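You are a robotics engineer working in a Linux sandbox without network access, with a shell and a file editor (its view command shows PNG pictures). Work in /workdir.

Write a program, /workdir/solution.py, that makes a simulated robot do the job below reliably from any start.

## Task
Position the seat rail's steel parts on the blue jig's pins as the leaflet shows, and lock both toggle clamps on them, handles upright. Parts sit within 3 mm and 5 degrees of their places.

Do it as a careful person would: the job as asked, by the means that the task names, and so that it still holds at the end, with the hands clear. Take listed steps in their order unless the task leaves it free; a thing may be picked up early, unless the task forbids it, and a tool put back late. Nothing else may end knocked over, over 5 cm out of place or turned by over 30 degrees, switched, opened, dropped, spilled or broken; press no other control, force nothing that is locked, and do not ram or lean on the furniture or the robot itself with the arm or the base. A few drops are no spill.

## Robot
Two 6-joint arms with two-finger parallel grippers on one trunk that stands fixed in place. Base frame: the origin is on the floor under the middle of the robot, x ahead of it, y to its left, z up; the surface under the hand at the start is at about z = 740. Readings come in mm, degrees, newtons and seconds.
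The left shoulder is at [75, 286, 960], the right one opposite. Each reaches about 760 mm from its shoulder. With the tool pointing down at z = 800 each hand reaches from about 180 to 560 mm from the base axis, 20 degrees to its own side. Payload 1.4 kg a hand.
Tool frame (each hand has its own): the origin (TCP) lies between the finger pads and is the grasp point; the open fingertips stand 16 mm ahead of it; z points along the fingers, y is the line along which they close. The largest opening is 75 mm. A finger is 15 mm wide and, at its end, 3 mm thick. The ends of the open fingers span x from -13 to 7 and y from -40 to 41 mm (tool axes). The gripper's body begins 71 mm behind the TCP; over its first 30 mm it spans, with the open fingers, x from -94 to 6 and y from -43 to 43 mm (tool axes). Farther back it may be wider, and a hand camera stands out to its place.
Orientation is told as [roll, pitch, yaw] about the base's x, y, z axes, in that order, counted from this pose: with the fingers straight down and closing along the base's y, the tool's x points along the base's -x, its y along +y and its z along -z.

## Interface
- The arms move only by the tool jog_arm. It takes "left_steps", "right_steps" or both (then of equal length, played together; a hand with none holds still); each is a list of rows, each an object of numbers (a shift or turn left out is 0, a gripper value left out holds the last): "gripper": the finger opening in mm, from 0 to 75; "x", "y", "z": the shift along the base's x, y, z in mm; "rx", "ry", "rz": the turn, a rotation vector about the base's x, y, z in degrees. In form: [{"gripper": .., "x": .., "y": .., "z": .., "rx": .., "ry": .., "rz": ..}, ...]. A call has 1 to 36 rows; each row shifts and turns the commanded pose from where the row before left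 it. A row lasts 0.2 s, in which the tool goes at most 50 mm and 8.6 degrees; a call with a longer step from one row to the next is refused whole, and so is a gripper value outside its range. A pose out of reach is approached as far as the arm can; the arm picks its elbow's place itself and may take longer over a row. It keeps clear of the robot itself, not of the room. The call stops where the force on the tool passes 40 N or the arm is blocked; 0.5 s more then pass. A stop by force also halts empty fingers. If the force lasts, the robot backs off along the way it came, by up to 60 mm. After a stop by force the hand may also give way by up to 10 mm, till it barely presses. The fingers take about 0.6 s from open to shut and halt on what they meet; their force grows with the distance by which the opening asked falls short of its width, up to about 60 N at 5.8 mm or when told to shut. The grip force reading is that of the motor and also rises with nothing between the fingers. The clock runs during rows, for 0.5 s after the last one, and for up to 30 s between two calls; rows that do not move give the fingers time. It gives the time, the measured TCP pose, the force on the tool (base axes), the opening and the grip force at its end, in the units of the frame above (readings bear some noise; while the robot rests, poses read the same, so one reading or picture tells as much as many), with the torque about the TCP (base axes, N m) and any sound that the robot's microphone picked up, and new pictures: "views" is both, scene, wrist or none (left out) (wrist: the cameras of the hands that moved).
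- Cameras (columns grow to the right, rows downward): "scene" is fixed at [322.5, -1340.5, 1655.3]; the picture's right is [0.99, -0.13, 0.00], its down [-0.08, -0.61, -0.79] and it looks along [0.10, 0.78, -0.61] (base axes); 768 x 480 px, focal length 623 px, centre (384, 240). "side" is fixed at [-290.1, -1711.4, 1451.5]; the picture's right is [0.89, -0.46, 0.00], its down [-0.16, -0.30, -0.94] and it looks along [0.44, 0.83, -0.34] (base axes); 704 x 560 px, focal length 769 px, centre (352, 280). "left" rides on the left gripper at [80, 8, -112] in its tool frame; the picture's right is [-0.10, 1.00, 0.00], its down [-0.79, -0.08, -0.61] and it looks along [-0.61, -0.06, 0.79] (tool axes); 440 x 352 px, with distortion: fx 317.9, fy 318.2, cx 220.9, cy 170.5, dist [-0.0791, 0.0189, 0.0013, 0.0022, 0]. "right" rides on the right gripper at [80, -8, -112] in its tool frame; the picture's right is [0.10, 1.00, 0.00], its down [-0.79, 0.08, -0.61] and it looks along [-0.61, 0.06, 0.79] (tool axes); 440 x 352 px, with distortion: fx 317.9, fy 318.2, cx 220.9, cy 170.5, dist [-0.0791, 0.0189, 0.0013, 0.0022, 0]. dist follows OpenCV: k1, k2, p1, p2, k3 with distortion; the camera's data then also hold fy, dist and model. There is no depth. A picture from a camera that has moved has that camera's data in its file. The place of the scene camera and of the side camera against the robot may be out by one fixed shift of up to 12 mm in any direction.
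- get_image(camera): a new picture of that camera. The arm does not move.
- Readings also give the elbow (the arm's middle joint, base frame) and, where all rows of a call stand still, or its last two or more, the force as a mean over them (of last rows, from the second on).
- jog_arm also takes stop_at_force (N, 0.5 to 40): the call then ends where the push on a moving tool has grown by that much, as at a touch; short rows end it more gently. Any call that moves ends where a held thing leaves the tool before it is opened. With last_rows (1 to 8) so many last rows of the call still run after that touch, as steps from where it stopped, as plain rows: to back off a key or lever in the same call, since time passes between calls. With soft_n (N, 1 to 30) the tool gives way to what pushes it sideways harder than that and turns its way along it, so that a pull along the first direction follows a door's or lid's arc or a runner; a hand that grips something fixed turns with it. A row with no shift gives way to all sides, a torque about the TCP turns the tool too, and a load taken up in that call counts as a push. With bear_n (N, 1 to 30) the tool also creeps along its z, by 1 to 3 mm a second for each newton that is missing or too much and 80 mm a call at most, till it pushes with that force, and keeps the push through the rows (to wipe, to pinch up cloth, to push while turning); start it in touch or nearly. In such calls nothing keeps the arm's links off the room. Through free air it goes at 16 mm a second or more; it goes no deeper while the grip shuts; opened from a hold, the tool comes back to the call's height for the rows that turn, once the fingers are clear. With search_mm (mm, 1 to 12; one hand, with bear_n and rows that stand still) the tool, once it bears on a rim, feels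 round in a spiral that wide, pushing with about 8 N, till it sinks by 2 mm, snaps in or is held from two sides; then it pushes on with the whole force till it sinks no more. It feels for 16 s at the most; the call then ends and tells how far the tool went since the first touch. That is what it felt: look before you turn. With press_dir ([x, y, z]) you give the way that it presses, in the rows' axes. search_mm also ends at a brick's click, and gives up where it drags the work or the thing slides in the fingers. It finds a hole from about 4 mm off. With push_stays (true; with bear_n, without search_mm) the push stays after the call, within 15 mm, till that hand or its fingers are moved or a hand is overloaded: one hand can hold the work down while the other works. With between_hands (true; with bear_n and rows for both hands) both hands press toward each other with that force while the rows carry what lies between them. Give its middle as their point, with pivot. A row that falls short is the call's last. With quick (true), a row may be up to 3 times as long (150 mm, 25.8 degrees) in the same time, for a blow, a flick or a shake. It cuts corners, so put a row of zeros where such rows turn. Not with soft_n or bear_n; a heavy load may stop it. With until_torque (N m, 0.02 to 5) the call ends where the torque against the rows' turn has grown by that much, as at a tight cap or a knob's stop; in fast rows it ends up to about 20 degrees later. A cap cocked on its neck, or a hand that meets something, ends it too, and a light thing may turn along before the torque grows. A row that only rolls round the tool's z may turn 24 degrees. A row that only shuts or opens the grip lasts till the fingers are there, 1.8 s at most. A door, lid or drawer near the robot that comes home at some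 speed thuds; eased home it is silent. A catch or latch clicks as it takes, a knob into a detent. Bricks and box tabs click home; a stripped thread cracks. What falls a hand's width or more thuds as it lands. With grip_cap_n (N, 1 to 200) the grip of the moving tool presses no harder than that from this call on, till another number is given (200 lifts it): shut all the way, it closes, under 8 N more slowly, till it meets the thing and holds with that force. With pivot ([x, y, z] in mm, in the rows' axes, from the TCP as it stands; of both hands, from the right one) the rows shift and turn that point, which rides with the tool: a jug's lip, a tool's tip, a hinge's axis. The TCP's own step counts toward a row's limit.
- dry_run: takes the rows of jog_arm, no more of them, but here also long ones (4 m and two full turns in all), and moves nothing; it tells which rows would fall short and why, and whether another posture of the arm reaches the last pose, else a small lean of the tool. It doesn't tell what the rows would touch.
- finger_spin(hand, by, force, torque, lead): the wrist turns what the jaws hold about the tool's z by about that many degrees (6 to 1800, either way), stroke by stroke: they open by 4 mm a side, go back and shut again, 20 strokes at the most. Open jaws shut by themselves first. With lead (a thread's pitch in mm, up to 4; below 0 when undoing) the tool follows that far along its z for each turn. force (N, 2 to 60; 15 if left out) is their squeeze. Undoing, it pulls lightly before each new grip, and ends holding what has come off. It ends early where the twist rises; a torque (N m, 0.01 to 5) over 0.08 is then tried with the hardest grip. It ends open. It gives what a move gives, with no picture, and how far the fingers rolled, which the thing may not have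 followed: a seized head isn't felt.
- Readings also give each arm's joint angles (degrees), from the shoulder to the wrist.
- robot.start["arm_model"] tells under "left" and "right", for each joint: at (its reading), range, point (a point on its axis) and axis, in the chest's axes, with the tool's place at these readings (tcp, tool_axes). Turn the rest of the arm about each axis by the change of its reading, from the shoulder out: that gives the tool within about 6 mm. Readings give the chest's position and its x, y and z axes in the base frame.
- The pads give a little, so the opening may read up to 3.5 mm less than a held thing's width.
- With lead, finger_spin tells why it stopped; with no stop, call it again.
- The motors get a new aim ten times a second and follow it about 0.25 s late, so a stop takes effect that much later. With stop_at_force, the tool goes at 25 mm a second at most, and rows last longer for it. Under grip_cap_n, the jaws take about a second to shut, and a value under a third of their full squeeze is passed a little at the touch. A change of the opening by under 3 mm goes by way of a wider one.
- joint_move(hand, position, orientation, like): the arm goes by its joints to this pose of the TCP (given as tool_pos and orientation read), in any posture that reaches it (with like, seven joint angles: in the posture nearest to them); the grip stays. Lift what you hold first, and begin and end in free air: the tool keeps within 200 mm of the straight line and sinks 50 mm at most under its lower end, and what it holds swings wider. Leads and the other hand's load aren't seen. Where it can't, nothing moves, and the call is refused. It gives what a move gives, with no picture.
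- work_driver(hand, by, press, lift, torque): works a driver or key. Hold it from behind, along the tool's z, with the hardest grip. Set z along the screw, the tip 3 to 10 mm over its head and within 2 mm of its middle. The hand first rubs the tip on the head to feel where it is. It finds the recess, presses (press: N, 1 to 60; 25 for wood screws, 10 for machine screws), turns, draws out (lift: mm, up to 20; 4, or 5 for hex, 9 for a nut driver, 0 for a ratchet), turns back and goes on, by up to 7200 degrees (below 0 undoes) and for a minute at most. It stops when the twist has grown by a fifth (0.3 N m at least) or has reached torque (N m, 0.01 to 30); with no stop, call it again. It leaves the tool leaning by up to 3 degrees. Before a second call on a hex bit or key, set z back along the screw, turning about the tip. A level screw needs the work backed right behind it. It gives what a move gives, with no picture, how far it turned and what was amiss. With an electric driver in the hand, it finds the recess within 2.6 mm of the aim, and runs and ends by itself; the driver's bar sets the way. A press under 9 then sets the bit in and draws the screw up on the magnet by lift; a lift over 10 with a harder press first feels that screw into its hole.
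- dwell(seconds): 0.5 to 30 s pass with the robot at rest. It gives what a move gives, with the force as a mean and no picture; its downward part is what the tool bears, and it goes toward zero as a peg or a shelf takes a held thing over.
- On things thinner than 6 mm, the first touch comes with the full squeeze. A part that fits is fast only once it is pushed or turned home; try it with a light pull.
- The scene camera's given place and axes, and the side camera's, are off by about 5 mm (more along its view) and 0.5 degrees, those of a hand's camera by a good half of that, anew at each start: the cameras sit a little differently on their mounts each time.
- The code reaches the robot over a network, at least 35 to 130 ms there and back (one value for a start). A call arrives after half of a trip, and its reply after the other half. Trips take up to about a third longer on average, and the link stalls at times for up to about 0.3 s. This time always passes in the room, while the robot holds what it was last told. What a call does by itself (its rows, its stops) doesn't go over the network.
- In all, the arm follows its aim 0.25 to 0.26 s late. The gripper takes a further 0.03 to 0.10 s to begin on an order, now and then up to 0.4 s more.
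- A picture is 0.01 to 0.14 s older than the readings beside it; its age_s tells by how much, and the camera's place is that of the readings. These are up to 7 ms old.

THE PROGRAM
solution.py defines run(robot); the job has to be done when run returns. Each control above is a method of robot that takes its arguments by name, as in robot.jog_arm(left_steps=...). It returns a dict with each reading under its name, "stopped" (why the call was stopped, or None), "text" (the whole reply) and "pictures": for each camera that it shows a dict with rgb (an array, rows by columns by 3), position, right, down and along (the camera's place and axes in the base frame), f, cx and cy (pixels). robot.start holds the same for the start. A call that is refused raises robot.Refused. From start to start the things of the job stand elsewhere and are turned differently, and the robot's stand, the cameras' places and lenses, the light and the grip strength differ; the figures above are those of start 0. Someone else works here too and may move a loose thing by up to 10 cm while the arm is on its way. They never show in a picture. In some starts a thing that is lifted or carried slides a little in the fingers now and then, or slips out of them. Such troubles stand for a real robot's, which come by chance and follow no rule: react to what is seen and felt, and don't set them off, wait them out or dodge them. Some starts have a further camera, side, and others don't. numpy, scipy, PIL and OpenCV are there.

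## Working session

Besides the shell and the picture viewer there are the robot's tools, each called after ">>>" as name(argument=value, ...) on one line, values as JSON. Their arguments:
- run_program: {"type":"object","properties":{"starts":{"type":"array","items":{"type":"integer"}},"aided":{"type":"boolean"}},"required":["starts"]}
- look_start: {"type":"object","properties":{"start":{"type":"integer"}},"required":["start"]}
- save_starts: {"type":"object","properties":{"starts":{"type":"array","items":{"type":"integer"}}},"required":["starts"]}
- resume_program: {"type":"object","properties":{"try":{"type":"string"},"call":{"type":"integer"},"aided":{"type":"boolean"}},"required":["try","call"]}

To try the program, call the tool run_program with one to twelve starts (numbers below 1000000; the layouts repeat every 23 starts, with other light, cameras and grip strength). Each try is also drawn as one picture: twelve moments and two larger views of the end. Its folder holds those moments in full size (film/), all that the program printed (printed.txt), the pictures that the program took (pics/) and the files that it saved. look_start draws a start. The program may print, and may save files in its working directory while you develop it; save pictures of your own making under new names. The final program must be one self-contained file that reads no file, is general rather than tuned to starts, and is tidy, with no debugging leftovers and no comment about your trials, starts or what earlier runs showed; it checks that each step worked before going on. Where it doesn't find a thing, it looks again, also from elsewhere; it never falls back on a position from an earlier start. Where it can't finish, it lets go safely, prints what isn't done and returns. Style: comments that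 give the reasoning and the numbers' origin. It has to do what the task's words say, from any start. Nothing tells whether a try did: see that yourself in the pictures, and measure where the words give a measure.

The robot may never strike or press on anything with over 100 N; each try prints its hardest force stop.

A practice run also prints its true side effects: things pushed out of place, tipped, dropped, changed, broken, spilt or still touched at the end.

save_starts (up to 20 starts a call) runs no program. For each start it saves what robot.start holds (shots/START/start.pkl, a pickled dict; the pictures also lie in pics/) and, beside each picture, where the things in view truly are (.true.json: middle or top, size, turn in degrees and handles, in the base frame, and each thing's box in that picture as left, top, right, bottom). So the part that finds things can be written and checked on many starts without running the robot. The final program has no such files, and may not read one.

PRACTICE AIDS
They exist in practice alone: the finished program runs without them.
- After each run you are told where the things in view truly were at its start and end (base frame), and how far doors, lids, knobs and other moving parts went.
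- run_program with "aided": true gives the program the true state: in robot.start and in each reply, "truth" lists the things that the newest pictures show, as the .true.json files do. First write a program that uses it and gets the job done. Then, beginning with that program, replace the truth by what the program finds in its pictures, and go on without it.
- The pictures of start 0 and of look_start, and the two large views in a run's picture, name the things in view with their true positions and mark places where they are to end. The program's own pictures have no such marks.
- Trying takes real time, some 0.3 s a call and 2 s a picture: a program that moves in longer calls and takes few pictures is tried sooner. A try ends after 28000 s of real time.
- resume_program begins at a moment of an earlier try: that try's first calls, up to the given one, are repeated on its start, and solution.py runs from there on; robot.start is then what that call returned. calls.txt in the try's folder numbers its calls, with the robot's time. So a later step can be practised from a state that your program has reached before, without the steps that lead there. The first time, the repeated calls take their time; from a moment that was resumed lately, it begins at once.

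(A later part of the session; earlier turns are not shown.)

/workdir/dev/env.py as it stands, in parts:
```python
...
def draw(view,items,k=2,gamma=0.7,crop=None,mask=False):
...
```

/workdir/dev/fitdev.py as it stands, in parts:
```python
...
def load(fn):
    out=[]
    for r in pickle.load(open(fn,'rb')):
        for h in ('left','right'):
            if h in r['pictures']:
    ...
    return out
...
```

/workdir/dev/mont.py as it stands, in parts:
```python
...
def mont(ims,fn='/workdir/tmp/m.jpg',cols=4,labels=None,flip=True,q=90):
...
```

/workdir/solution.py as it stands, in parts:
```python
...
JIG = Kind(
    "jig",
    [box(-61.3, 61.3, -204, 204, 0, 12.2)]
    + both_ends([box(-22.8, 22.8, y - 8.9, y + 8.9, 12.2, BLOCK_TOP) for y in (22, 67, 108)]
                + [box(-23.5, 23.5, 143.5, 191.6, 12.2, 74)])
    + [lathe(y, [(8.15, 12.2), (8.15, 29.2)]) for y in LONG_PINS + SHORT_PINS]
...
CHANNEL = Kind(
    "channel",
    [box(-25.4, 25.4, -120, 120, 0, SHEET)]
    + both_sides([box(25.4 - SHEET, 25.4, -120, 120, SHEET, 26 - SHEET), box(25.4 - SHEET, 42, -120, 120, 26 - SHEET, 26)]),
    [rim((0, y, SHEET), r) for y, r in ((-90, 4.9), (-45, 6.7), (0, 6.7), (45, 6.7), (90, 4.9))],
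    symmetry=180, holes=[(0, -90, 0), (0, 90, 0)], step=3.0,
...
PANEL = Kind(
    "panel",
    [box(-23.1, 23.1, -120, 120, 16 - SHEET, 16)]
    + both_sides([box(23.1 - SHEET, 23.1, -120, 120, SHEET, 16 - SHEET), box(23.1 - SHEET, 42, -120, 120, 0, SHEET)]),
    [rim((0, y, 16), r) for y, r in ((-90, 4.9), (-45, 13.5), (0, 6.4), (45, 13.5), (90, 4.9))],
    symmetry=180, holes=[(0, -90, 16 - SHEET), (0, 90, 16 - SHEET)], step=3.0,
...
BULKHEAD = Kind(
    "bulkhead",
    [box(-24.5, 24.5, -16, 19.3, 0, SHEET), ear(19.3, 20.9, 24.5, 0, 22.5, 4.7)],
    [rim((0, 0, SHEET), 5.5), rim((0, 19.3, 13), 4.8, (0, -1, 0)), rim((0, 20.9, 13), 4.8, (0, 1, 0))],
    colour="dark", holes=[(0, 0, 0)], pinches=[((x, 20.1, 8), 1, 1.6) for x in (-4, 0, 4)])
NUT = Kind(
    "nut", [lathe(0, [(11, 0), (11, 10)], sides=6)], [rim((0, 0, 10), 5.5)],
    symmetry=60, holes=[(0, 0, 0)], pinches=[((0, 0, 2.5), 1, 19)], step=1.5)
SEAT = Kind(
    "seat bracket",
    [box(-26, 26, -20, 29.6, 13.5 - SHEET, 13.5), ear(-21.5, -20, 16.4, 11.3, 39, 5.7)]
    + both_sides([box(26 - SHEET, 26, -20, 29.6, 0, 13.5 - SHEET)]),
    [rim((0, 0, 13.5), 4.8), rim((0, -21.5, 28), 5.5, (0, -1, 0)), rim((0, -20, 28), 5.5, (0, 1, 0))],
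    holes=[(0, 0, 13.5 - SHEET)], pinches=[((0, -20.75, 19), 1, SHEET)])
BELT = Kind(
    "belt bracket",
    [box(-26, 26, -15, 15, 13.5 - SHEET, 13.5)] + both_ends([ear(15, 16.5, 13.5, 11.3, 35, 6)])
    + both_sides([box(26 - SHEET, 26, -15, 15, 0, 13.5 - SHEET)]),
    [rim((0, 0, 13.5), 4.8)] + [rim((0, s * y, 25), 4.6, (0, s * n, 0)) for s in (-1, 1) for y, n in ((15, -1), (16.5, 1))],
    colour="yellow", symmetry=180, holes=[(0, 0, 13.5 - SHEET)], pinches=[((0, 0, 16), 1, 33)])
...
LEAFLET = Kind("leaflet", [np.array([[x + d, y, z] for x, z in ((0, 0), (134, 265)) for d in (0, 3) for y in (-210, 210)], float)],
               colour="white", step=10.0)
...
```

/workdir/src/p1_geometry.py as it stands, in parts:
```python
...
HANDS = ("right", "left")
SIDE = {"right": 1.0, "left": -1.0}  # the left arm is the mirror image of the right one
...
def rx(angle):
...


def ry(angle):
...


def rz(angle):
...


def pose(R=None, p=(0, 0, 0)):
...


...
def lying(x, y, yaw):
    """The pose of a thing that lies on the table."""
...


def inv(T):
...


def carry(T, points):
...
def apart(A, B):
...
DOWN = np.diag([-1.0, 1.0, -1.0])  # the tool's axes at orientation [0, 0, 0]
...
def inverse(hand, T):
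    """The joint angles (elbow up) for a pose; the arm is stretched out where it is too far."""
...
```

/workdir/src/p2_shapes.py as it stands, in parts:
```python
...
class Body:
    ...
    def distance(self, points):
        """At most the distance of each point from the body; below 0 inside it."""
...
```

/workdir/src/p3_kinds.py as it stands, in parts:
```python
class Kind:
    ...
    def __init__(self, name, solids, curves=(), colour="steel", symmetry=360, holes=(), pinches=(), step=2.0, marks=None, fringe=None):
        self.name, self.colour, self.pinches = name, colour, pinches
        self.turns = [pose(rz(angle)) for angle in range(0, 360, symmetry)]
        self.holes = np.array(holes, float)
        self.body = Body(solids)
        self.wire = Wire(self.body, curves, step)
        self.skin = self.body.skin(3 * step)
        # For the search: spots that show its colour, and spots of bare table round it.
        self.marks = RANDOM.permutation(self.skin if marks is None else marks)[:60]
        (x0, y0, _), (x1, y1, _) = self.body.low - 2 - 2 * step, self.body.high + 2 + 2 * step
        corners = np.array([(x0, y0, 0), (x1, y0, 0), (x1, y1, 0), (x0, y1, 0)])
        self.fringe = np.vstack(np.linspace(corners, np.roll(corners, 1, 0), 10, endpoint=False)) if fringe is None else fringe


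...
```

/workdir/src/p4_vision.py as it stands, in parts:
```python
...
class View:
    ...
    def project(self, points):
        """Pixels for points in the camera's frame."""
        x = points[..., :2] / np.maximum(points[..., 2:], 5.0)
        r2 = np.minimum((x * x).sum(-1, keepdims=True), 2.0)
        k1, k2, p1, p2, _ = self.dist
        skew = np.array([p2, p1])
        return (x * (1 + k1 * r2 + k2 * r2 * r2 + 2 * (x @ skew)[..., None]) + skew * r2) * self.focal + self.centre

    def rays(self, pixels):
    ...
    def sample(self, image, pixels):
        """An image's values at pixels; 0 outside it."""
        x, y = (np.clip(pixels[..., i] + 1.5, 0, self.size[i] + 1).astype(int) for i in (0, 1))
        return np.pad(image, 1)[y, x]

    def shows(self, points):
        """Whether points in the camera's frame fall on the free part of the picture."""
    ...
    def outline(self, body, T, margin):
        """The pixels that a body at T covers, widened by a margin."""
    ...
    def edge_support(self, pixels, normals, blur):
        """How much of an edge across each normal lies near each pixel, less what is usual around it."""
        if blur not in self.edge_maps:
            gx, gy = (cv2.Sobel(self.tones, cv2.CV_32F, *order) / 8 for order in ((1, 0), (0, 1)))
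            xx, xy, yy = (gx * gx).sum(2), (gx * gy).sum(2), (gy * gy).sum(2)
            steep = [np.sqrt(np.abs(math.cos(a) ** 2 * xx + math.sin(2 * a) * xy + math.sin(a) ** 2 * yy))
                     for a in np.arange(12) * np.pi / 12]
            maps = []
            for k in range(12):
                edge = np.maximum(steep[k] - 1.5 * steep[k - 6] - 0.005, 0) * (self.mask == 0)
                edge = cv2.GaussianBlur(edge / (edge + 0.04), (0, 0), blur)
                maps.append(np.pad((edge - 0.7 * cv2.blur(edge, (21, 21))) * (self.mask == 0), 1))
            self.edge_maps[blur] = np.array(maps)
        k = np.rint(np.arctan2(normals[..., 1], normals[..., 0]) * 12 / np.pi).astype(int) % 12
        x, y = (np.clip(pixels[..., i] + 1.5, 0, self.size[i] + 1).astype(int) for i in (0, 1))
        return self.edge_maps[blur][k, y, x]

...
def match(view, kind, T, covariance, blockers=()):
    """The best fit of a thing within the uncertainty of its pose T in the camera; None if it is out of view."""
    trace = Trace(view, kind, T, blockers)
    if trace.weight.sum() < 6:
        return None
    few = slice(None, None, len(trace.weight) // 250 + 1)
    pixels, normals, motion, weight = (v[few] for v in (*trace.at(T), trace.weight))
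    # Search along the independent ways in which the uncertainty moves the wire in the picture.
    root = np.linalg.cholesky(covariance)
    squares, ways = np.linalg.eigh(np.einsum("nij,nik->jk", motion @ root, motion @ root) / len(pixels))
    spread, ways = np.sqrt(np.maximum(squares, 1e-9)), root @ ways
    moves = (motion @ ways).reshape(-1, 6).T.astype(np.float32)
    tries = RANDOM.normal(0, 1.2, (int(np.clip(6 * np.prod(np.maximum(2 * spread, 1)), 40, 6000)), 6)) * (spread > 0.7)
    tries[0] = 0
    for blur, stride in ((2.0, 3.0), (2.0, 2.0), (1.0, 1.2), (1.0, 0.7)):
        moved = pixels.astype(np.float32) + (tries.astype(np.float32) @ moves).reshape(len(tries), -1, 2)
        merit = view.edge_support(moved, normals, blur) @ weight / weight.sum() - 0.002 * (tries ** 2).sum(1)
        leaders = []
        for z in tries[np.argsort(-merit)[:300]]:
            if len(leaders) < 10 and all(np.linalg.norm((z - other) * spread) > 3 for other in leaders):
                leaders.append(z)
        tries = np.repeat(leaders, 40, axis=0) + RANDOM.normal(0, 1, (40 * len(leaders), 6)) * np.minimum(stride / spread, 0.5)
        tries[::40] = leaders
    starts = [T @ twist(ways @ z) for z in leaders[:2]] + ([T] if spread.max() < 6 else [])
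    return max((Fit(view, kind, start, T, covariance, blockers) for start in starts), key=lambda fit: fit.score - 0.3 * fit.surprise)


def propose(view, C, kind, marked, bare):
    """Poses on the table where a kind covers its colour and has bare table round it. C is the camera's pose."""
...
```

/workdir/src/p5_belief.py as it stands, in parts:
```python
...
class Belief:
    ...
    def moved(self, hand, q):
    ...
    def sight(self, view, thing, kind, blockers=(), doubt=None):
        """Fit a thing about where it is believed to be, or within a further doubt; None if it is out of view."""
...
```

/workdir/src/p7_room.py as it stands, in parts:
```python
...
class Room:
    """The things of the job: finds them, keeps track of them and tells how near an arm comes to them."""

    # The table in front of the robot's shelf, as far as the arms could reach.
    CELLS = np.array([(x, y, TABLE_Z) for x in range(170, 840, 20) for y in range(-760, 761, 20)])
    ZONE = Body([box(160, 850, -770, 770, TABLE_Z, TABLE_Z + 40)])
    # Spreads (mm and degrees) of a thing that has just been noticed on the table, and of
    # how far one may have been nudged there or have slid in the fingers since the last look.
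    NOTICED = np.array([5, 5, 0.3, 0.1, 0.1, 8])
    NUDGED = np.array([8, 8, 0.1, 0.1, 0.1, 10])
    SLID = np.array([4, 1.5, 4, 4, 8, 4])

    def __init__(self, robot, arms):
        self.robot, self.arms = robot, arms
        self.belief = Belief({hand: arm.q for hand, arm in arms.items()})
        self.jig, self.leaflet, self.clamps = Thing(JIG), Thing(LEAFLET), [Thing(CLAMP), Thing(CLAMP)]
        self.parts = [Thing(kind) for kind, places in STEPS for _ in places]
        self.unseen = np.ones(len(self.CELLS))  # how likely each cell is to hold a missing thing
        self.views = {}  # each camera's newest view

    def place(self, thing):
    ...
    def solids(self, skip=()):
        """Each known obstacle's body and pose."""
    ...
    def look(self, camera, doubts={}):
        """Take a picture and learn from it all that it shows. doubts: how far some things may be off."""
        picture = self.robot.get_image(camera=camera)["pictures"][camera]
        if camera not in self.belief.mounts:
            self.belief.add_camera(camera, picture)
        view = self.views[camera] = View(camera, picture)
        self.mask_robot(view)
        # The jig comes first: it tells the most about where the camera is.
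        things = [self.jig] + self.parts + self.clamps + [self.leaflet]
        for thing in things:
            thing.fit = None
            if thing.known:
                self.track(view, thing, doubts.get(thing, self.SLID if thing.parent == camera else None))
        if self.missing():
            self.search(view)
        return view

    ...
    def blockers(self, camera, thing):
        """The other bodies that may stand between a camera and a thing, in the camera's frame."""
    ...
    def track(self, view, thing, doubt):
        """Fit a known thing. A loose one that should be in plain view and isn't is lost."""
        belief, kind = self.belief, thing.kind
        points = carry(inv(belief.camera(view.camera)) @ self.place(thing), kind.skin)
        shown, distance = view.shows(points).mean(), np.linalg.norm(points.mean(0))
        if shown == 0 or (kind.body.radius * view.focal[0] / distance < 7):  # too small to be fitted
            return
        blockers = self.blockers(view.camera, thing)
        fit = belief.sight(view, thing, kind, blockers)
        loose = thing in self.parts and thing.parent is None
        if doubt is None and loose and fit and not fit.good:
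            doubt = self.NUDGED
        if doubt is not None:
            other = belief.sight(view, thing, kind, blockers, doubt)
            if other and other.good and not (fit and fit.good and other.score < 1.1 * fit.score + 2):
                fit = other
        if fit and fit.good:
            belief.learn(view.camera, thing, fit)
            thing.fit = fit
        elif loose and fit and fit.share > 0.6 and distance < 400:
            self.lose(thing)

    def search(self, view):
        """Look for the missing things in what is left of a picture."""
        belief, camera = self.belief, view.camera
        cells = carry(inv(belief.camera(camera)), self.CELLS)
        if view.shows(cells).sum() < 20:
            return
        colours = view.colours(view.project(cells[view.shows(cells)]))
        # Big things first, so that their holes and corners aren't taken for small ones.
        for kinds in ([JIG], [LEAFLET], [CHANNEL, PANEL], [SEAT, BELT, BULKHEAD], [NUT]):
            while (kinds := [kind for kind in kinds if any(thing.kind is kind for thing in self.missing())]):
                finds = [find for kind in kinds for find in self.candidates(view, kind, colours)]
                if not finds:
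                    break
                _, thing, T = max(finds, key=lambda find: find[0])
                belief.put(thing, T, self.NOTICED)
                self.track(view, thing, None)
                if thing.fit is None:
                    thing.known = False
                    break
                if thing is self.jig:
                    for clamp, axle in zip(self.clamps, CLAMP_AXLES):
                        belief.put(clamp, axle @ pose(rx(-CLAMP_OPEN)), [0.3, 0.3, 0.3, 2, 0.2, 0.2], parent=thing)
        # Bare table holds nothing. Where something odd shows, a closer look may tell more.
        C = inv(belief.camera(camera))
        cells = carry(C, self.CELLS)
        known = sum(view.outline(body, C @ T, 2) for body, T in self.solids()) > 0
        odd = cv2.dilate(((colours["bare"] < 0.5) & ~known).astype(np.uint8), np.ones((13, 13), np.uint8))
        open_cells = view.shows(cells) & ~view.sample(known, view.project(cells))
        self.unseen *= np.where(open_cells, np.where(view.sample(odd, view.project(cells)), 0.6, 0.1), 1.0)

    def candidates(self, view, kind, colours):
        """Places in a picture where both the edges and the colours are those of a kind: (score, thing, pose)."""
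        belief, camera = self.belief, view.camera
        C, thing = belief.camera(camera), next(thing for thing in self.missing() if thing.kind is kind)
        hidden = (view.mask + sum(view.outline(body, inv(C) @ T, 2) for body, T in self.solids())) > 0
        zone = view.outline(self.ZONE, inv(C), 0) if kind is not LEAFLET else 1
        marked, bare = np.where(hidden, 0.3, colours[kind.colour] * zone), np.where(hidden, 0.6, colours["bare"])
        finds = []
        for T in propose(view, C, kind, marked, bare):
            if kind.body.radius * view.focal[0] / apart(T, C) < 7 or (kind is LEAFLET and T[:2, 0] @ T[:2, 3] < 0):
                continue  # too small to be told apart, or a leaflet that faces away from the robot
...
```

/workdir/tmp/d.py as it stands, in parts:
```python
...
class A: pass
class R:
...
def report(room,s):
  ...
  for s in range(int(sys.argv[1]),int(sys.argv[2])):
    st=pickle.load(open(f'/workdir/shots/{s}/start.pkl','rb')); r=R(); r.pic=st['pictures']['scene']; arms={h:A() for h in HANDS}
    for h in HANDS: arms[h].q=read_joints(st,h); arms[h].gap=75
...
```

```bash
cd /workdir && python3 - <<'EOF'
s=open('src/p7_room.py').read()
a=s.index('    def search(')
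s=s[:a]+'''    def search(self, view):
        """Look for the missing things in what is left of a picture."""
        belief, camera = self.belief, view.camera
        cells = carry(inv(belief.camera(camera)), self.CELLS)
        if view.shows(cells).sum() < 20:
            return
        colours = view.colours(view.project(cells[view.shows(cells)]))
        # Big things first, so that their holes and corners aren't taken for small ones.
        # From as far as the room's camera, only the two biggest can be told for sure.
        for kinds in [[JIG], [LEAFLET]] + [[CHANNEL, PANEL], [SEAT, BELT, BULKHEAD], [NUT]] * (camera in HANDS and self.jig.known):
            missing = {thing.kind: thing for thing in self.missing() if thing.kind in kinds}
            hidden = self.hidden(view) if missing else None
            finds = [find for thing in missing.values() for find in self.candidates(view, thing, colours, hidden)]
            taken = []
            for _, kind, T in sorted(finds, key=lambda find: -find[0]):
                thing = next((thing for thing in self.missing() if thing.kind is kind), None)
                if thing and all(kind.body.distance(carry(inv(T), spots)).min() > 0 for spots in taken):
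                    belief.put(thing, T, self.NOTICED)
                    self.track(view, thing, None)
                    thing.known = thing.fit is not None
                taken.append(carry(T, kind.skin))
            if kinds == [JIG] and missing and self.jig.known:
                for clamp, axle in zip(self.clamps, CLAMP_AXLES):
                    belief.put(clamp, axle @ pose(rx(-CLAMP_OPEN)), [0.3, 0.3, 0.3, 2, 0.2, 0.2], parent=self.jig)
        # Bare table holds nothing. Where something odd shows, a closer look may tell more.
        pixels, hidden = view.project(carry(inv(belief.camera(camera)), self.CELLS)), self.hidden(view)
        odd = cv2.dilate(((colours["bare"] < 0.5) & ~hidden).astype(np.uint8), np.ones((13, 13), np.uint8))
        self.unseen *= np.where(view.shows(cells) & ~view.sample(hidden, pixels), np.where(view.sample(odd, pixels), 0.7, 0.1), 0.95)

    def hidden(self, view):
        """The pixels that the robot and the known things take up."""
        C = inv(self.belief.camera(view.camera))
        return view.mask + sum(view.outline(body, C @ T, 2) for body, T in self.solids()) > 0

    def candidates(self, view, thing, colours, hidden):
        """Places in a picture where both the edges and the colours are those of a thing: (score, kind, pose)."""
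        belief, camera, kind = self.belief, view.camera, thing.kind
        C = belief.camera(camera)
        zone = view.outline(self.ZONE, inv(C), 0) if kind is not LEAFLET else 1
        marked, bare = np.where(hidden, 0.3, colours[kind.colour] * zone), np.where(hidden, 0.6, colours["bare"])
        finds = []
        for T in propose(view, C, kind, marked, bare):
            if (thing in self.parts and apart(T, C) > 600) or (kind is LEAFLET and T[:2, 0] @ T[:2, 3] < 0):
                continue  # too far to be told apart, or a leaflet that faces away from the robot
            belief.put(thing, T, self.NOTICED)
            fit = belief.sight(view, thing, kind, self.blockers(camera, thing))
            if fit and fit.good and kind is JIG:  # only its label tells its two ends apart
                belief.put(thing, C @ fit.pose @ pose(rz(180)), self.NOTICED)
                fit = max(fit, belief.sight(view, thing, kind) or fit, key=lambda fit: fit.score)
            thing.known = False
            if fit and fit.quality > 0.55 and fit.share > 0.5:
                inside, around = (view.project(carry(fit.pose, spots)) for spots in (kind.marks, kind.fringe))
                if view.sample(marked, inside).mean() * view.sample(bare, around).mean() > 0.25:
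                    found = C @ fit.pose
                    finds.append((fit.score * fit.quality, kind, lying(*found[:2, 3], math.degrees(math.atan2(found[1, 0], found[0, 0])))))
        return finds


'''
open('src/p7_room.py','w').write(s)
s=open('src/p4_vision.py').read()
s=s.replace('''        x, y = (np.clip(pixels[..., i] + 1.5, 0, self.size[i] + 1).astype(int) for i in (0, 1))
        return np.pad(image, 1)[y, x]
''','''        x, y = (np.clip(pixels[..., i] + 0.5, 0, self.size[i] - 1).astype(int) for i in (0, 1))
        return image[y, x] * ((pixels > -0.5) & (pixels < self.size - 0.5)).all(-1)
''')
open('src/p4_vision.py','w').write(s)
EOF
cat > tmp/e.py <<'EOF'
__name__='x'; exec(open('/workdir/tmp/d.py').read())
import cProfile,pstats
def one(s):
    st=pickle.load(open(f'/workdir/shots/{s}/start.pkl','rb')); r=R(); arms={h:A() for h in HANDS}
    log=pickle.load(open(f'/workdir/runs/010_start{s}/log.pkl','rb'))['log']
    park={h:inverse(h,pose(rz(SIDE[h]*-25)@ry(-5)@DOWN,np.array([60,-300*SIDE[h],1040])+rz(SIDE[h]*-25)@[200,0,0])) for h in HANDS}
    for h in HANDS: arms[h].q=park[h]; arms[h].gap=75
    room=Room(r,arms); sv=[e for e in log if e['tag']=='survey']; jg=[e for e in log if e['tag']=='jig']
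    seq=[log[0]]+[e for e in jg if e['hand']=='right'][:2]+[e for e in jg if e['hand']=='left'][:2]+sv
    for e in seq:
        if e['hand'] in HANDS:
            for h in HANDS:
                q=e['q'] if h==e['hand'] else park[h]; arms[h].q=q; room.belief.moved(h,q)
        r.pic=e['pic']; t0=time.time(); v=room.look(e['hand']); print(s,e['hand'][0],e['tag'][:3],'%.1f'%(time.time()-t0),len(room.missing()),report(room,s),flush=True)
pr=cProfile.Profile(); pr.enable()
for s in sys.argv[1:]: one(int(s))
pr.disable(); pstats.Stats(pr).sort_stats('tottime').print_stats(12)
EOF
export OMP_NUM_THREADS=1; python3 tmp/e.py 0 5 9 > tmp/o1.txt 2>&1 & python3 tmp/e.py 12 13 22 > tmp/o2.txt 2>&1; wait; cat tmp/o1.txt tmp/o2.txt | cut -c1-150
```

```text
0 s sce 3.6 9 J L 
0 r jig 6.2 7 J L bul 2/1, sea 3/0
0 r jig 2.8 7 J L bul 1/0, sea 3/0
0 l jig 7.1 5 J L bul 1/0, nut 0/2, sea 2/0, bel 1/1
0 l jig 6.5 5 J L bul 1/0, nut 0/1, sea 2/0, bel 1/2
0 r sur 8.8 4 J L bul 1/0, nut 0/1, pan 1/0, sea 2/0, bel 1/1
0 r sur 7.0 1 J L bul 1/0, bul 0/0, nut 0/0, nut 0/5, pan 1/0, sea 2/0, sea 1/1, bel 0/1
0 r sur 3.6 1 J L bul 1/0, bul 0/0, nut 0/0, nut 1/3, pan 1/0, sea 2/0, sea 1/1, bel 0/1
0 r sur 1.2 1 J L bul 1/0, bul 0/0, nut 0/0, nut 1/3, pan 1/0, sea 1/0, sea 1/1, bel 0/1
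0 r sur 1.6 1 J L bul 1/0, bul 0/0, nut 0/0, nut 1/3, pan 1/0, sea 1/0, sea 1/1, bel 0/1
0 r sur 1.4 1 J L bul 1/0, bul 0/0, nut 0/0, nut 1/3, pan 1/0, sea 1/0, sea 1/0, bel 0/1
0 l sur 3.7 1 J L bul 1/0, bul 0/0, nut 0/0, nut 1/3, pan 1/0, sea 1/0, sea 1/0, bel 0/1
0 l sur 1.9 0 J L cha 2/0, bul 1/0, bul 0/0, nut 0/0, nut 1/3, pan 1/0, sea 2/0, sea 1/0, bel 0/1
0 l sur 1.4 0 J L cha 2/0, bul 1/0, bul 0/0, nut 0/0, nut 1/3, pan 1/0, sea 2/0, sea 1/0, bel 0/1
0 l sur 1.8 0 J L cha 2/0, bul 1/0, bul 0/0, nut 0/0, nut 1/2, pan 1/0, sea 2/0, sea 1/0, bel 0/1
0 l sur 1.2 0 J L cha 2/1, bul 1/0, bul 0/0, nut 0/0, nut 1/2, pan 1/0, sea 2/0, sea 1/0, bel 1/1
0 l sur 0.3 0 J L cha 2/1, bul 1/0, bul 0/0, nut 0/0, nut 1/2, pan 1/0, sea 2/0, sea 1/0, bel 1/1
5 s sce 3.8 9 J L 
5 r jig 2.3 9 J L 
5 r jig 6.4 7 J L bul 1/1, bel 0/1
5 l jig 6.7 5 J L bul 1/1, bul 0/0, sea 1/1, bel 0/1
5 l jig 3.2 5 J L bul 1/1, bul 1/1, sea 1/1, bel 0/1
5 r sur 9.6 5 J L bul 1/1, bul 1/1, sea 1/1, bel 0/1
5 r sur 5.8 2 J L bul 1/1, bul 1/1, nut 1/22 BAD, pan 37/1 BAD, sea 1/1, sea 2/1, bel 0/1
5 r sur 1.9 1 J L bul 1/1, bul 1/1, nut 1/20, nut 1/3, pan 37/1 BAD, sea 1/1, sea 2/0, bel 0/1
5 r sur 2.1 1 J L bul 1/1, bul 1/0, nut 0/18, nut 0/3, pan 37/1 BAD, sea 1/1, sea 2/0, bel 0/0
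5 r sur 1.1 1 J L bul 1/1, bul 1/0, nut 1/16, nut 0/3, pan 37/1 BAD, sea 1/1, sea 2/0, bel 0/0
5 r sur 0.9 1 J L bul 1/1, bul 1/0, nut 1/16, nut 0/3, pan 37/1 BAD, sea 1/1, sea 2/0, bel 0/0
5 l sur 2.0 0 J L cha 0/0, bul 0/0, bul 1/0, nut 1/16, nut 0/3, pan 37/1 BAD, sea 1/1, sea 2/0, bel 1/0
5 l sur 1.9 0 J L cha 1/0, bul 0/0, bul 1/0, nut 0/16, nut 0/2, pan 37/1 BAD, sea 1/1, sea 2/0, bel 1/0
5 l sur 1.0 0 J L cha 1/0, bul 0/0, bul 1/1, nut 1/16, nut 0/2, pan 37/1 BAD, sea 1/1, sea 2/0, bel 1/0
5 l sur 1.1 0 J L cha 1/0, bul 0/0, bul 1/1, nut 0/16, nut 0/2, pan 37/0 BAD, sea 1/1, sea 1/0, bel 1/0
5 l sur 1.2 0 J L cha 1/0, bul 0/0, bul 1/0, nut 0/16, nut 0/2, pan 37/0 BAD, sea 1/1, sea 1/0, bel 1/0
5 l sur 1.0 0 J L cha 1/0, bul 0/0, bul 1/0, nut 1/16, nut 0/2, pan 37/0 BAD, sea 1/1, sea 2/0, bel 1/0
9 s sce 2.5 9 J L 
9 r jig 6.0 7 J L cha 1/0, bul 1/1
9 r jig 2.4 7 J L cha 1/0, bul 1/1
9 l jig 7.7 5 J L cha 1/0, bul 1/1, bul 184/155 BAD, nut 1/1
9 l jig 6.3 4 J L cha 1/0, bul 1/1, nut 1/0, sea 7/0, bel 3/0
9 r sur 9.6 3 J L cha 1/0, bul 1/1, nut 0/0, pan 2/1, sea 6/0, bel 2/0
9 r sur 4.9 2 J L cha 0/0, bul 1/1, bul 1/0, nut 0/0, pan 2/0, sea 2/0, bel 2/1
9 r sur 5.7 2 J L cha 1/0, bul 1/1, bul 0/0, nut 0/0, pan 1/0, sea 2/0, bel 2/1
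9 r sur 2.4 1 J L cha 1/0, bul 1/1, bul 1/0, nut 0/0, nut 1/5, pan 1/0, sea 2/0, bel 2/1
9 r sur 1.6 1 J L cha 1/0, bul 1/1, bul 1/0, nut 0/0, nut 1/5, pan 1/0, sea 2/0, bel 1/1
9 r sur 1.4 1 J L cha 1/0, bul 1/1, bul 1/0, nut 0/0, nut 1/5, pan 1/0, sea 1/0, bel 1/0
9 l sur 2.4 1 J L cha 1/0, bul 1/1, bul 1/0, nut 0/0, nut 1/5, pan 1/0, sea 1/0, bel 1/0
9 l sur 2.9 0 J L cha 1/0, bul 1/1, bul 1/0, nut 0/0, nut 1/5, pan 1/0, sea 1/0, sea 2/0, bel 1/0
9 l sur 1.3 0 J L cha 1/0, bul 1/1, bul 1/0, nut 0/0, nut 0/4, pan 1/0, sea 1/0, sea 2/0, bel 1/0
9 l sur 1.4 0 J L cha 1/0, bul 0/1, bul 1/0, nut 0/0, nut 0/4, pan 1/0, sea 1/0, sea 1/0, bel 1/0
9 l sur 0.7 0 J L cha 1/0, bul 0/1, bul 1/0, nut 0/0, nut 0/3, pan 1/0, sea 1/0, sea 2/0, bel 1/0
9 l sur 0.2 0 J L cha 1/0, bul 0/1, bul 1/0, nut 0/0, nut 0/3, pan 1/0, sea 1/0, sea 2/0, bel 1/0
         27761637 function calls (27684558 primitive calls) in 172.218 seconds

   Ordered by: internal time
   List reduced from 335 to 12 due to restriction <12>

   ncalls  tottime  percall  cumtime  percall filename:lineno(function)
     3600   11.304    0.003   23.588    0.007 /workdir/src/p4_vision.py:69(edge_support)
    52698   10.411    0.000   12.796    0.000 /workdir/src/p4_vision.py:19(project)
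   218486   10.316    0.000   10.316    0.000 {method 'reduce' of 'numpy.ufunc' objects}
    41130    9.137    0.000    9.137    0.000 {remap}
    13710    6.700    0.000   27.044    0.002 /workdir/src/p4_vision.py:86(nearest_edges)
      912    6.169    0.007  115.691    0.127 /workdir/src/p4_vision.py:161(match)
  1769845    6.107    0.000   17.957    0.000 /workdir/src/p4_vision.py:180(<genexpr>)
    14668    4.494    0.000    9.607    0.001 /workdir/src/p2_shapes.py:72(hides)
    20895    4.394    0.000   10.012    0.000 /workdir/src/p4_vision.py:32(sample)
    29336    4.127    0.000    4.127    0.000 {method 'reduceat' of 'numpy.ufunc' objects}
    48667    3.895    0.000   17.272    0.000 /workdir/src/p5_belief.py:67(tool)


12 s sce 4.5 9 J L 
12 r jig 6.3 5 J L cha 1/0, bul 2/0, nut 1/2, nut 2/15
12 r jig 1.4 5 J L cha 2/0, bul 2/0, nut 1/2, nut 2/14
12 l jig 4.7 4 J L cha 2/0, bul 2/0, bul 3/1, nut 1/2, nut 3/14
12 l jig 2.4 3 J L cha 2/0, bul 2/0, bul 3/1, nut 1/2, nut 2/14, pan 1/0
12 r sur 3.2 2 J L cha 2/0, bul 2/0, bul 3/1, nut 1/2, nut 2/14, pan 1/0, sea 1/0
12 r sur 2.9 2 J L cha 1/0, bul 1/1, bul 2/0, nut 1/2, nut 2/14, pan 1/0, sea 1/0
12 r sur 3.7 2 J L cha 1/0, bul 1/1, bul 2/0, nut 0/2, nut 1/13, pan 1/0, sea 1/0
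12 r sur 2.4 2 J L cha 1/0, bul 1/1, bul 2/0, nut 0/2, nut 1/11, pan 1/0, sea 1/0
12 r sur 3.1 1 J L cha 1/0, bul 1/1, bul 2/0, nut 1/2, nut 1/11, pan 1/0, sea 1/0, bel 5/13
12 r sur 2.1 1 J L cha 1/0, bul 1/1, bul 2/0, nut 1/2, nut 1/11, pan 1/0, sea 1/0, bel 4/13
12 l sur 3.6 1 J L cha 1/0, bul 1/1, bul 2/0, nut 1/2, nut 1/11, pan 1/0, sea 1/0, bel 4/13
12 l sur 2.9 0 J L cha 1/0, bul 1/1, bul 1/1, nut 0/2, nut 1/10, pan 1/0, sea 1/0, sea 1/0, bel 4/13
12 l sur 1.4 0 J L cha 1/0, bul 1/1, bul 2/1, nut 0/2, nut 1/10, pan 1/0, sea 1/0, sea 1/0, bel 4/13
12 l sur 1.8 0 J L cha 1/0, bul 0/1, bul 2/1, nut 0/1, nut 1/10, pan 1/0, sea 1/0, sea 1/0, bel 3/6
12 l sur 1.5 0 J L cha 1/0, bul 0/1, bul 1/0, nut 0/1, nut 1/10, pan 1/0, sea 1/0, sea 1/0, bel 3/6
12 l sur 0.3 0 J L cha 1/0, bul 0/1, bul 1/0, nut 0/1, nut 1/10, pan 1/0, sea 1/0, sea 1/0, bel 3/6
13 s sce 3.3 9 J L 
13 r jig 5.7 7 J L cha 1/0, bul 2/0
13 r jig 1.5 7 J L cha 1/0, bul 2/0
13 l jig 4.6 5 J L cha 2/0, bul 1/5, bul 2/1, pan 1/1
13 l jig 4.2 4 J L cha 1/0, bul 1/2, bul 1/1, pan 1/1, bel 2/0
13 r sur 4.2 3 J L cha 2/0, bul 1/2, bul 1/1, nut 0/18, pan 1/1, bel 2/0
13 r sur 2.2 3 J L cha 1/0, bul 1/2, bul 1/1, nut 0/17, pan 1/0, bel 1/0
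13 r sur 3.7 3 J L cha 1/0, bul 1/2, bul 1/1, nut 0/17, pan 1/0, bel 1/0
13 r sur 2.0 3 J L cha 1/0, bul 1/2, bul 1/1, nut 0/17, pan 1/0, bel 1/0
13 r sur 3.9 2 J L cha 1/0, bul 1/2, bul 1/1, nut 0/16, pan 1/0, sea 0/0, bel 1/0
13 r sur 2.6 2 J L cha 1/0, bul 1/2, bul 1/1, nut 0/15, pan 1/0, sea 0/0, bel 1/0
13 l sur 4.3 2 J L cha 1/0, bul 1/2, bul 1/1, nut 0/15, pan 1/0, sea 0/0, bel 1/0
13 l sur 4.3 1 J L cha 1/0, bul 1/2, bul 1/1, nut 0/15, pan 1/0, sea 0/0, sea 2/0, bel 1/0
13 l sur 1.9 1 J L cha 0/0, bul 1/2, bul 1/1, nut 0/15, pan 1/0, sea 0/0, sea 2/0, bel 1/0
13 l sur 1.7 1 J L cha 1/0, bul 1/2, bul 1/1, nut 0/15, pan 1/0, sea 0/0, sea 2/0, bel 1/0
13 l sur 1.6 1 J L cha 1/0, bul 1/2, bul 1/1, nut 0/15, pan 1/0, sea 0/0, sea 2/0, bel 1/0
13 l sur 2.3 1 J L cha 1/0, bul 1/2, bul 1/1, nut 0/15, pan 1/0, sea 0/0, sea 2/0, bel 1/0
22 s sce 2.4 9 J L 
22 r jig 7.2 6 J L bul 1/0, nut 1/2, bel 1/3
22 r jig 4.2 5 J L cha 2/0, bul 0/0, nut 1/2, bel 1/2
22 l jig 5.3 5 J L cha 2/0, bul 1/0, nut 1/2, bel 1/2
22 l jig 5.8 5 J L cha 1/0, bul 1/0, nut 0/2, bel 1/2
22 r sur 7.5 3 J L cha 1/0, bul 1/0, nut 0/2, nut 7/0, sea 7/0, bel 1/2
22 r sur 8.1 2 J L cha 1/0, bul 1/0, bul 1/0, nut 0/2, nut 2/0, sea 2/0, bel 1/2
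22 r sur 1.9 2 J L cha 1/0, bul 1/1, bul 1/0, nut 0/2, nut 2/0, sea 2/0, bel 1/2
22 r sur 1.9 2 J L cha 1/0, bul 1/1, bul 1/0, nut 1/2, nut 2/0, sea 2/0, bel 1/2
22 r sur 1.7 2 J L cha 0/0, bul 1/1, bul 1/0, nut 0/2, nut 2/0, sea 2/0, bel 1/2
22 r sur 2.6 2 J L cha 0/0, bul 1/1, bul 1/0, nut 0/2, nut 2/0, sea 2/0, bel 1/2
22 l sur 3.5 1 J L cha 0/0, bul 1/1, bul 1/0, nut 0/2, nut 2/0, sea 2/0, sea 2/0, bel 1/2
22 l sur 1.5 1 J L cha 0/0, bul 0/1, bul 1/0, nut 0/2, nut 2/0, sea 2/0, sea 1/0, bel 1/2
22 l sur 1.7 1 J L cha 0/0, bul 0/0, bul 1/0, nut 1/2, nut 2/0, sea 2/0, sea 1/0, bel 1/2
22 l sur 1.8 1 J L cha 0/0, bul 0/0, bul 1/0, nut 1/2, nut 2/0, sea 2/0, sea 1/0, bel 1/2
22 l sur 1.6 1 J L cha 1/0, bul 1/0, bul 1/0, nut 1/2, nut 2/0, sea 2/0, sea 1/0, bel 1/2
22 l sur 1.3 1 J L cha 1/0, bul 1/0, bul 1/0, nut 1/2, nut 2/0, sea 2/0, sea 1/0, bel 1/2
         26411053 function calls (26339072 primitive calls) in 162.574 seconds

   Ordered by: internal time
   List reduced from 334 to 12 due to restriction <12>

   ncalls  tottime  percall  cumtime  percall filename:lineno(function)
     3260   10.090    0.003   21.651    0.007 /workdir/src/p4_vision.py:69(edge_support)
   206005    9.862    0.000    9.862    0.000 {method 'reduce' of 'numpy.ufunc' objects}
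    49610    9.765    0.000   12.021    0.000 /workdir/src/p4_vision.py:19(project)
    37458    8.302    0.000    8.302    0.000 {remap}
    12486    6.083    0.000   24.574    0.002 /workdir/src/p4_vision.py:86(nearest_edges)
  1649551    5.632    0.000   16.518    0.000 /workdir/src/p4_vision.py:180(<genexpr>)
      827    5.218    0.006  106.807    0.129 /workdir/src/p4_vision.py:161(match)
    14885    4.711    0.000   10.064    0.001 /workdir/src/p2_shapes.py:72(hides)
    29770    4.316    0.000    4.316    0.000 {method 'reduceat' of 'numpy.ufunc' objects}
    19130    4.020    0.000    9.225    0.000 /workdir/src/p4_vision.py:32(sample)
```

```bash
cd /workdir && python3 - <<'EOF'
s=open('src/p4_vision.py').read()
s=s.replace('''        leaders = []
        for z in tries[np.argsort(-merit)[:300]]:
            if len(leaders) < 10 and all(np.linalg.norm((z - other) * spread) > 3 for other in leaders):
                leaders.append(z)
''','''        leaders, tries = [], tries[np.argsort(-merit)[:300]]
        while len(tries) and len(leaders) < 10:
            leaders.append(tries[0])
            tries = tries[np.linalg.norm((tries - tries[0]) * spread, axis=1) > 3]
''')
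s=s.replace('''        x = points[..., :2] / np.maximum(points[..., 2:], 5.0)
        r2 = np.minimum((x * x).sum(-1, keepdims=True), 2.0)
        k1, k2, p1, p2, _ = self.dist
        skew = np.array([p2, p1])
        return (x * (1 + k1 * r2 + k2 * r2 * r2 + 2 * (x @ skew)[..., None]) + skew * r2) * self.focal + self.centre
''','''        depth, (k1, k2, p1, p2, _) = np.maximum(points[..., 2], 5.0), self.dist
        x, y = points[..., 0] / depth, points[..., 1] / depth
        r2 = np.minimum(x * x + y * y, 2.0)
        scale = 1 + r2 * (k1 + k2 * r2) + 2 * (p2 * x + p1 * y)
        return np.stack([(x * scale + p2 * r2) * self.focal[0] + self.centre[0], (y * scale + p1 * r2) * self.focal[1] + self.centre[1]], -1)
''')
s=s.replace('''        x, y = (np.clip(pixels[..., i] + 0.5, 0, self.size[i] - 1).astype(int) for i in (0, 1))
        return image[y, x] * ((pixels > -0.5) & (pixels < self.size - 0.5)).all(-1)
''','''        x, y = (np.floor(pixels[..., i] + 0.5).astype(int) for i in (0, 1))
        return image.take(y * self.size[0] + x, mode="clip") * ((x >= 0) & (x < self.size[0]) & (y >= 0) & (y < self.size[1]))
''')
s=s.replace("steep = [np.sqrt(np.abs(math.cos(a) ** 2 * xx + math.sin(2 * a) * xy + math.sin(a) ** 2 * yy))","steep = [np.sqrt(np.abs(math.cos(a) ** 2 * xx + math.sin(2 * a) * xy + math.sin(a) ** 2 * yy))")
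s=s.replace("xx, xy, yy = (gx * gx).sum(2), (gx * gy).sum(2), (gy * gy).sum(2)","xx, xy, yy = (sum(cv2.split(product)) for product in (gx * gx, gx * gy, gy * gy))")
open('src/p4_vision.py','w').write(s)
s=open('src/p3_kinds.py').read()
s=s.replace('''        # For the search:''','''        # How far off (mm and degrees) it may be when it has only been noticed on the table, or nudged.
        self.spread = np.r_[3 + 0.05 * (self.body.high - self.body.low)[:2], 0.3, 0.1, 0.1, 2 + 250 / self.body.radius]
        # For the search:''')
open('src/p3_kinds.py','w').write(s)
s=open('src/p7_room.py').read()
s=s.replace('''    # Spreads (mm and degrees) of a thing that has just been noticed on the table, and of
    # how far one may have been nudged there or have slid in the fingers since the last look.
    NOTICED = np.array([5, 5, 0.3, 0.1, 0.1, 8])
    NUDGED = np.array([8, 8, 0.1, 0.1, 0.1, 10])
    SLID = np.array([4, 1.5, 4, 4, 8, 4])
''','''    SLID = np.array([4, 1.5, 4, 4, 8, 4])  # how far a part may slide in the fingers between two looks
''').replace("self.NOTICED","kind.spread")
s=s.replace('''        loose = thing in self.parts and thing.parent is None
        if doubt is None and loose and fit and not fit.good:
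            doubt = self.NUDGED
        if doubt is not None:''','''        loose = thing in self.parts and thing.parent is None
        if doubt is None and (loose or thing.parent == view.camera):
            doubt = kind.spread if loose else self.SLID
        if doubt is not None:''')
s=s.replace("self.track(view, thing, doubts.get(thing, self.SLID if thing.parent == camera else None))","self.track(view, thing, doubts.get(thing))")
s=s.replace("fit.quality > 0.55 and fit.share > 0.5","fit.quality > 0.55 and fit.share > (0.7 if thing in self.parts else 0.4)")
open('src/p7_room.py','w').write(s)
s=open('tmp/e.py').read()
s=s.replace("print(s,e['hand'][0],e['tag'][:3],'%.1f'%(time.time()-t0),len(room.missing()),report(room,s),flush=True)","""rep=report(room,s); print('%.1f/%d%s'%(time.time()-t0,len(room.missing()),'B' if 'BAD' in rep else ''),end=' ')
        if e['tag']=='survey' and s in (22,13): ims.append(draw(v,[(t.kind,inv(room.belief.camera(e['hand']))@room.place(t)) for t in [room.jig,room.leaflet]+room.parts if t.known],k=1,mask=True))
    print(s,rep,[t.kind.name for t in room.missing()])""").replace("def one(s):","ims=[]\ndef one(s):").replace("print_stats(12)","print_stats(5)")
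s+="\nif ims: mont([i for k,i in enumerate(ims) if k%6<4])\n"
open('tmp/e.py','w').write(s)
EOF
export OMP_NUM_THREADS=1; python3 tmp/e.py 0 5 9 > tmp/o1.txt 2>&1 & python3 tmp/e.py 12 13 22 > tmp/o2.txt 2>&1; wait; cat tmp/o1.txt tmp/o2.txt | cut -c1-280; python3 -c "
import pickle;L=pickle.load(open('tmp/layouts.pkl','rb'));print(L[22],L[13])" | sed 's/np.float64//g'
```

```text
3.7/9 4.6/7 2.5/7 5.0/4 4.2/4 6.1/3 3.8/2 4.9/2 1.6/2 3.9/1 1.7/1 3.3/1 3.5/0 2.0/0 2.4/0 1.5/0 0.3/0 0 J L cha 2/1, bul 1/0, bul 1/0, nut 1/0, nut 1/1, pan 1/0, sea 2/0, sea 1/0, bel 1/1 []
3.6/9 2.1/9 6.0/7 8.5/5B 3.1/5B 8.4/5B 5.9/2B 2.7/2B 2.5/2B 2.5/2B 2.0/2B 3.0/1B 4.2/1B 2.3/1B 1.9/1B 1.5/1B 2.8/0B 5 J L cha 1/0, bul 0/0, bul 1/0, nut 464/46 BAD, nut 0/2, pan 1/0, sea 1/0, sea 661/24 BAD, bel 1/0 []
3.4/9 6.9/7 2.2/7 6.6/5B 5.2/5 8.3/4 6.4/2 5.1/2 2.7/1 1.5/1 1.4/1 2.5/1 3.4/0 2.1/0 2.7/0 1.1/0 0.3/0 9 J L cha 1/0, bul 1/1, bul 1/3, nut 0/3, nut 0/2, pan 1/0, sea 1/0, sea 1/0, bel 1/0 []
         17036682 function calls (16949306 primitive calls) in 179.746 seconds

   Ordered by: internal time
   List reduced from 333 to 5 due to restriction <5>

   ncalls  tottime  percall  cumtime  percall filename:lineno(function)
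     4332   15.925    0.004   29.608    0.007 /workdir/src/p4_vision.py:69(edge_support)
    49509   11.725    0.000   11.725    0.000 {remap}
    16503    8.592    0.001   30.266    0.002 /workdir/src/p4_vision.py:86(nearest_edges)
    62887    8.098    0.000   10.255    0.000 /workdir/src/p4_vision.py:19(project)
     1100    7.701    0.007  118.464    0.108 /workdir/src/p4_vision.py:161(match)


4.5/9 5.1/5 0.9/5 3.8/3 1.8/2 1.6/2 2.7/2 2.8/2 1.8/2 1.9/2 2.1/1 2.7/1 2.7/0 1.7/0 1.9/0 1.7/0 0.2/0 12 J L cha 1/0, bul 1/1, bul 1/0, nut 0/2, nut 1/4, pan 1/0, sea 1/0, sea 1/0, bel 2/1 []
2.2/9 5.4/7 1.9/7 4.5/5 3.9/4 5.0/3 2.9/3 4.9/3 2.4/3 3.2/2 2.7/2 4.3/2 5.1/1 3.2/1 2.8/1 1.7/1 2.0/1 13 J L cha 0/0, bul 1/2, bul 1/1, nut 1/4, pan 1/0, sea 0/0, sea 2/0, bel 1/1 ['nut']
2.4/9 7.1/6 5.9/6 5.4/5 8.0/5 6.2/4 7.0/4 4.2/4 4.0/3 1.6/3 3.7/3 4.6/2 2.1/2 3.5/1 2.2/1 1.7/1 0.9/1 22 J L cha 1/0, bul 1/0, bul 1/0, nut 1/3, nut 1/0, sea 1/0, sea 0/0, bel 1/1 ['panel']
         16620066 function calls (16536099 primitive calls) in 170.256 seconds

   Ordered by: internal time
   List reduced from 334 to 5 due to restriction <5>

   ncalls  tottime  percall  cumtime  percall filename:lineno(function)
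     4084   13.952    0.003   26.589    0.007 /workdir/src/p4_vision.py:69(edge_support)
    46161   10.427    0.000   10.427    0.000 {remap}
    60272    7.866    0.000    9.839    0.000 /workdir/src/p4_vision.py:19(project)
    15387    7.772    0.001   27.272    0.002 /workdir/src/p4_vision.py:86(nearest_edges)
     1041    6.955    0.007  109.395    0.105 /workdir/src/p4_vision.py:161(match)


{'jig': ((382.0), (-50.0), (0.0)), 'parts': [('channel', 362.0, 249.0, 6.0), ('panel', 250.0, -347.0, 119.0), ('bulkhead', 240.0, -142.0, 132.0), ('nut', 179.0, 205.0, -148.0), ('seat', 412.0, 383.0, -26.0), ('bulkhead', 188.0, -26.0, -155.0), ('nut', 423.0, -317.0, 156.0), ('seat', 462.0, -405.0, 65.0), ('belt', 258.0, 9.0, 5.0)]} {'jig': ((482.0), (-150.0), (0.0)), 'parts': [('channel', 347.0, 99.0, 81.0), ('panel', 328.0, -380.0, -95.0), ('bulkhead', 342.0, -183.0, -26.0), ('nut', 525.0, -384.0, -72.0), ('seat', 516.0, 216.0, 145.0), ('bulkhead', 359.0, -101.0, -114.0), ('nut', 239.0, -359.0, -167.0), ('seat', 589.0, -479.0, 15.0), ('belt', 259.0, -145.0, 53.0)]}
```

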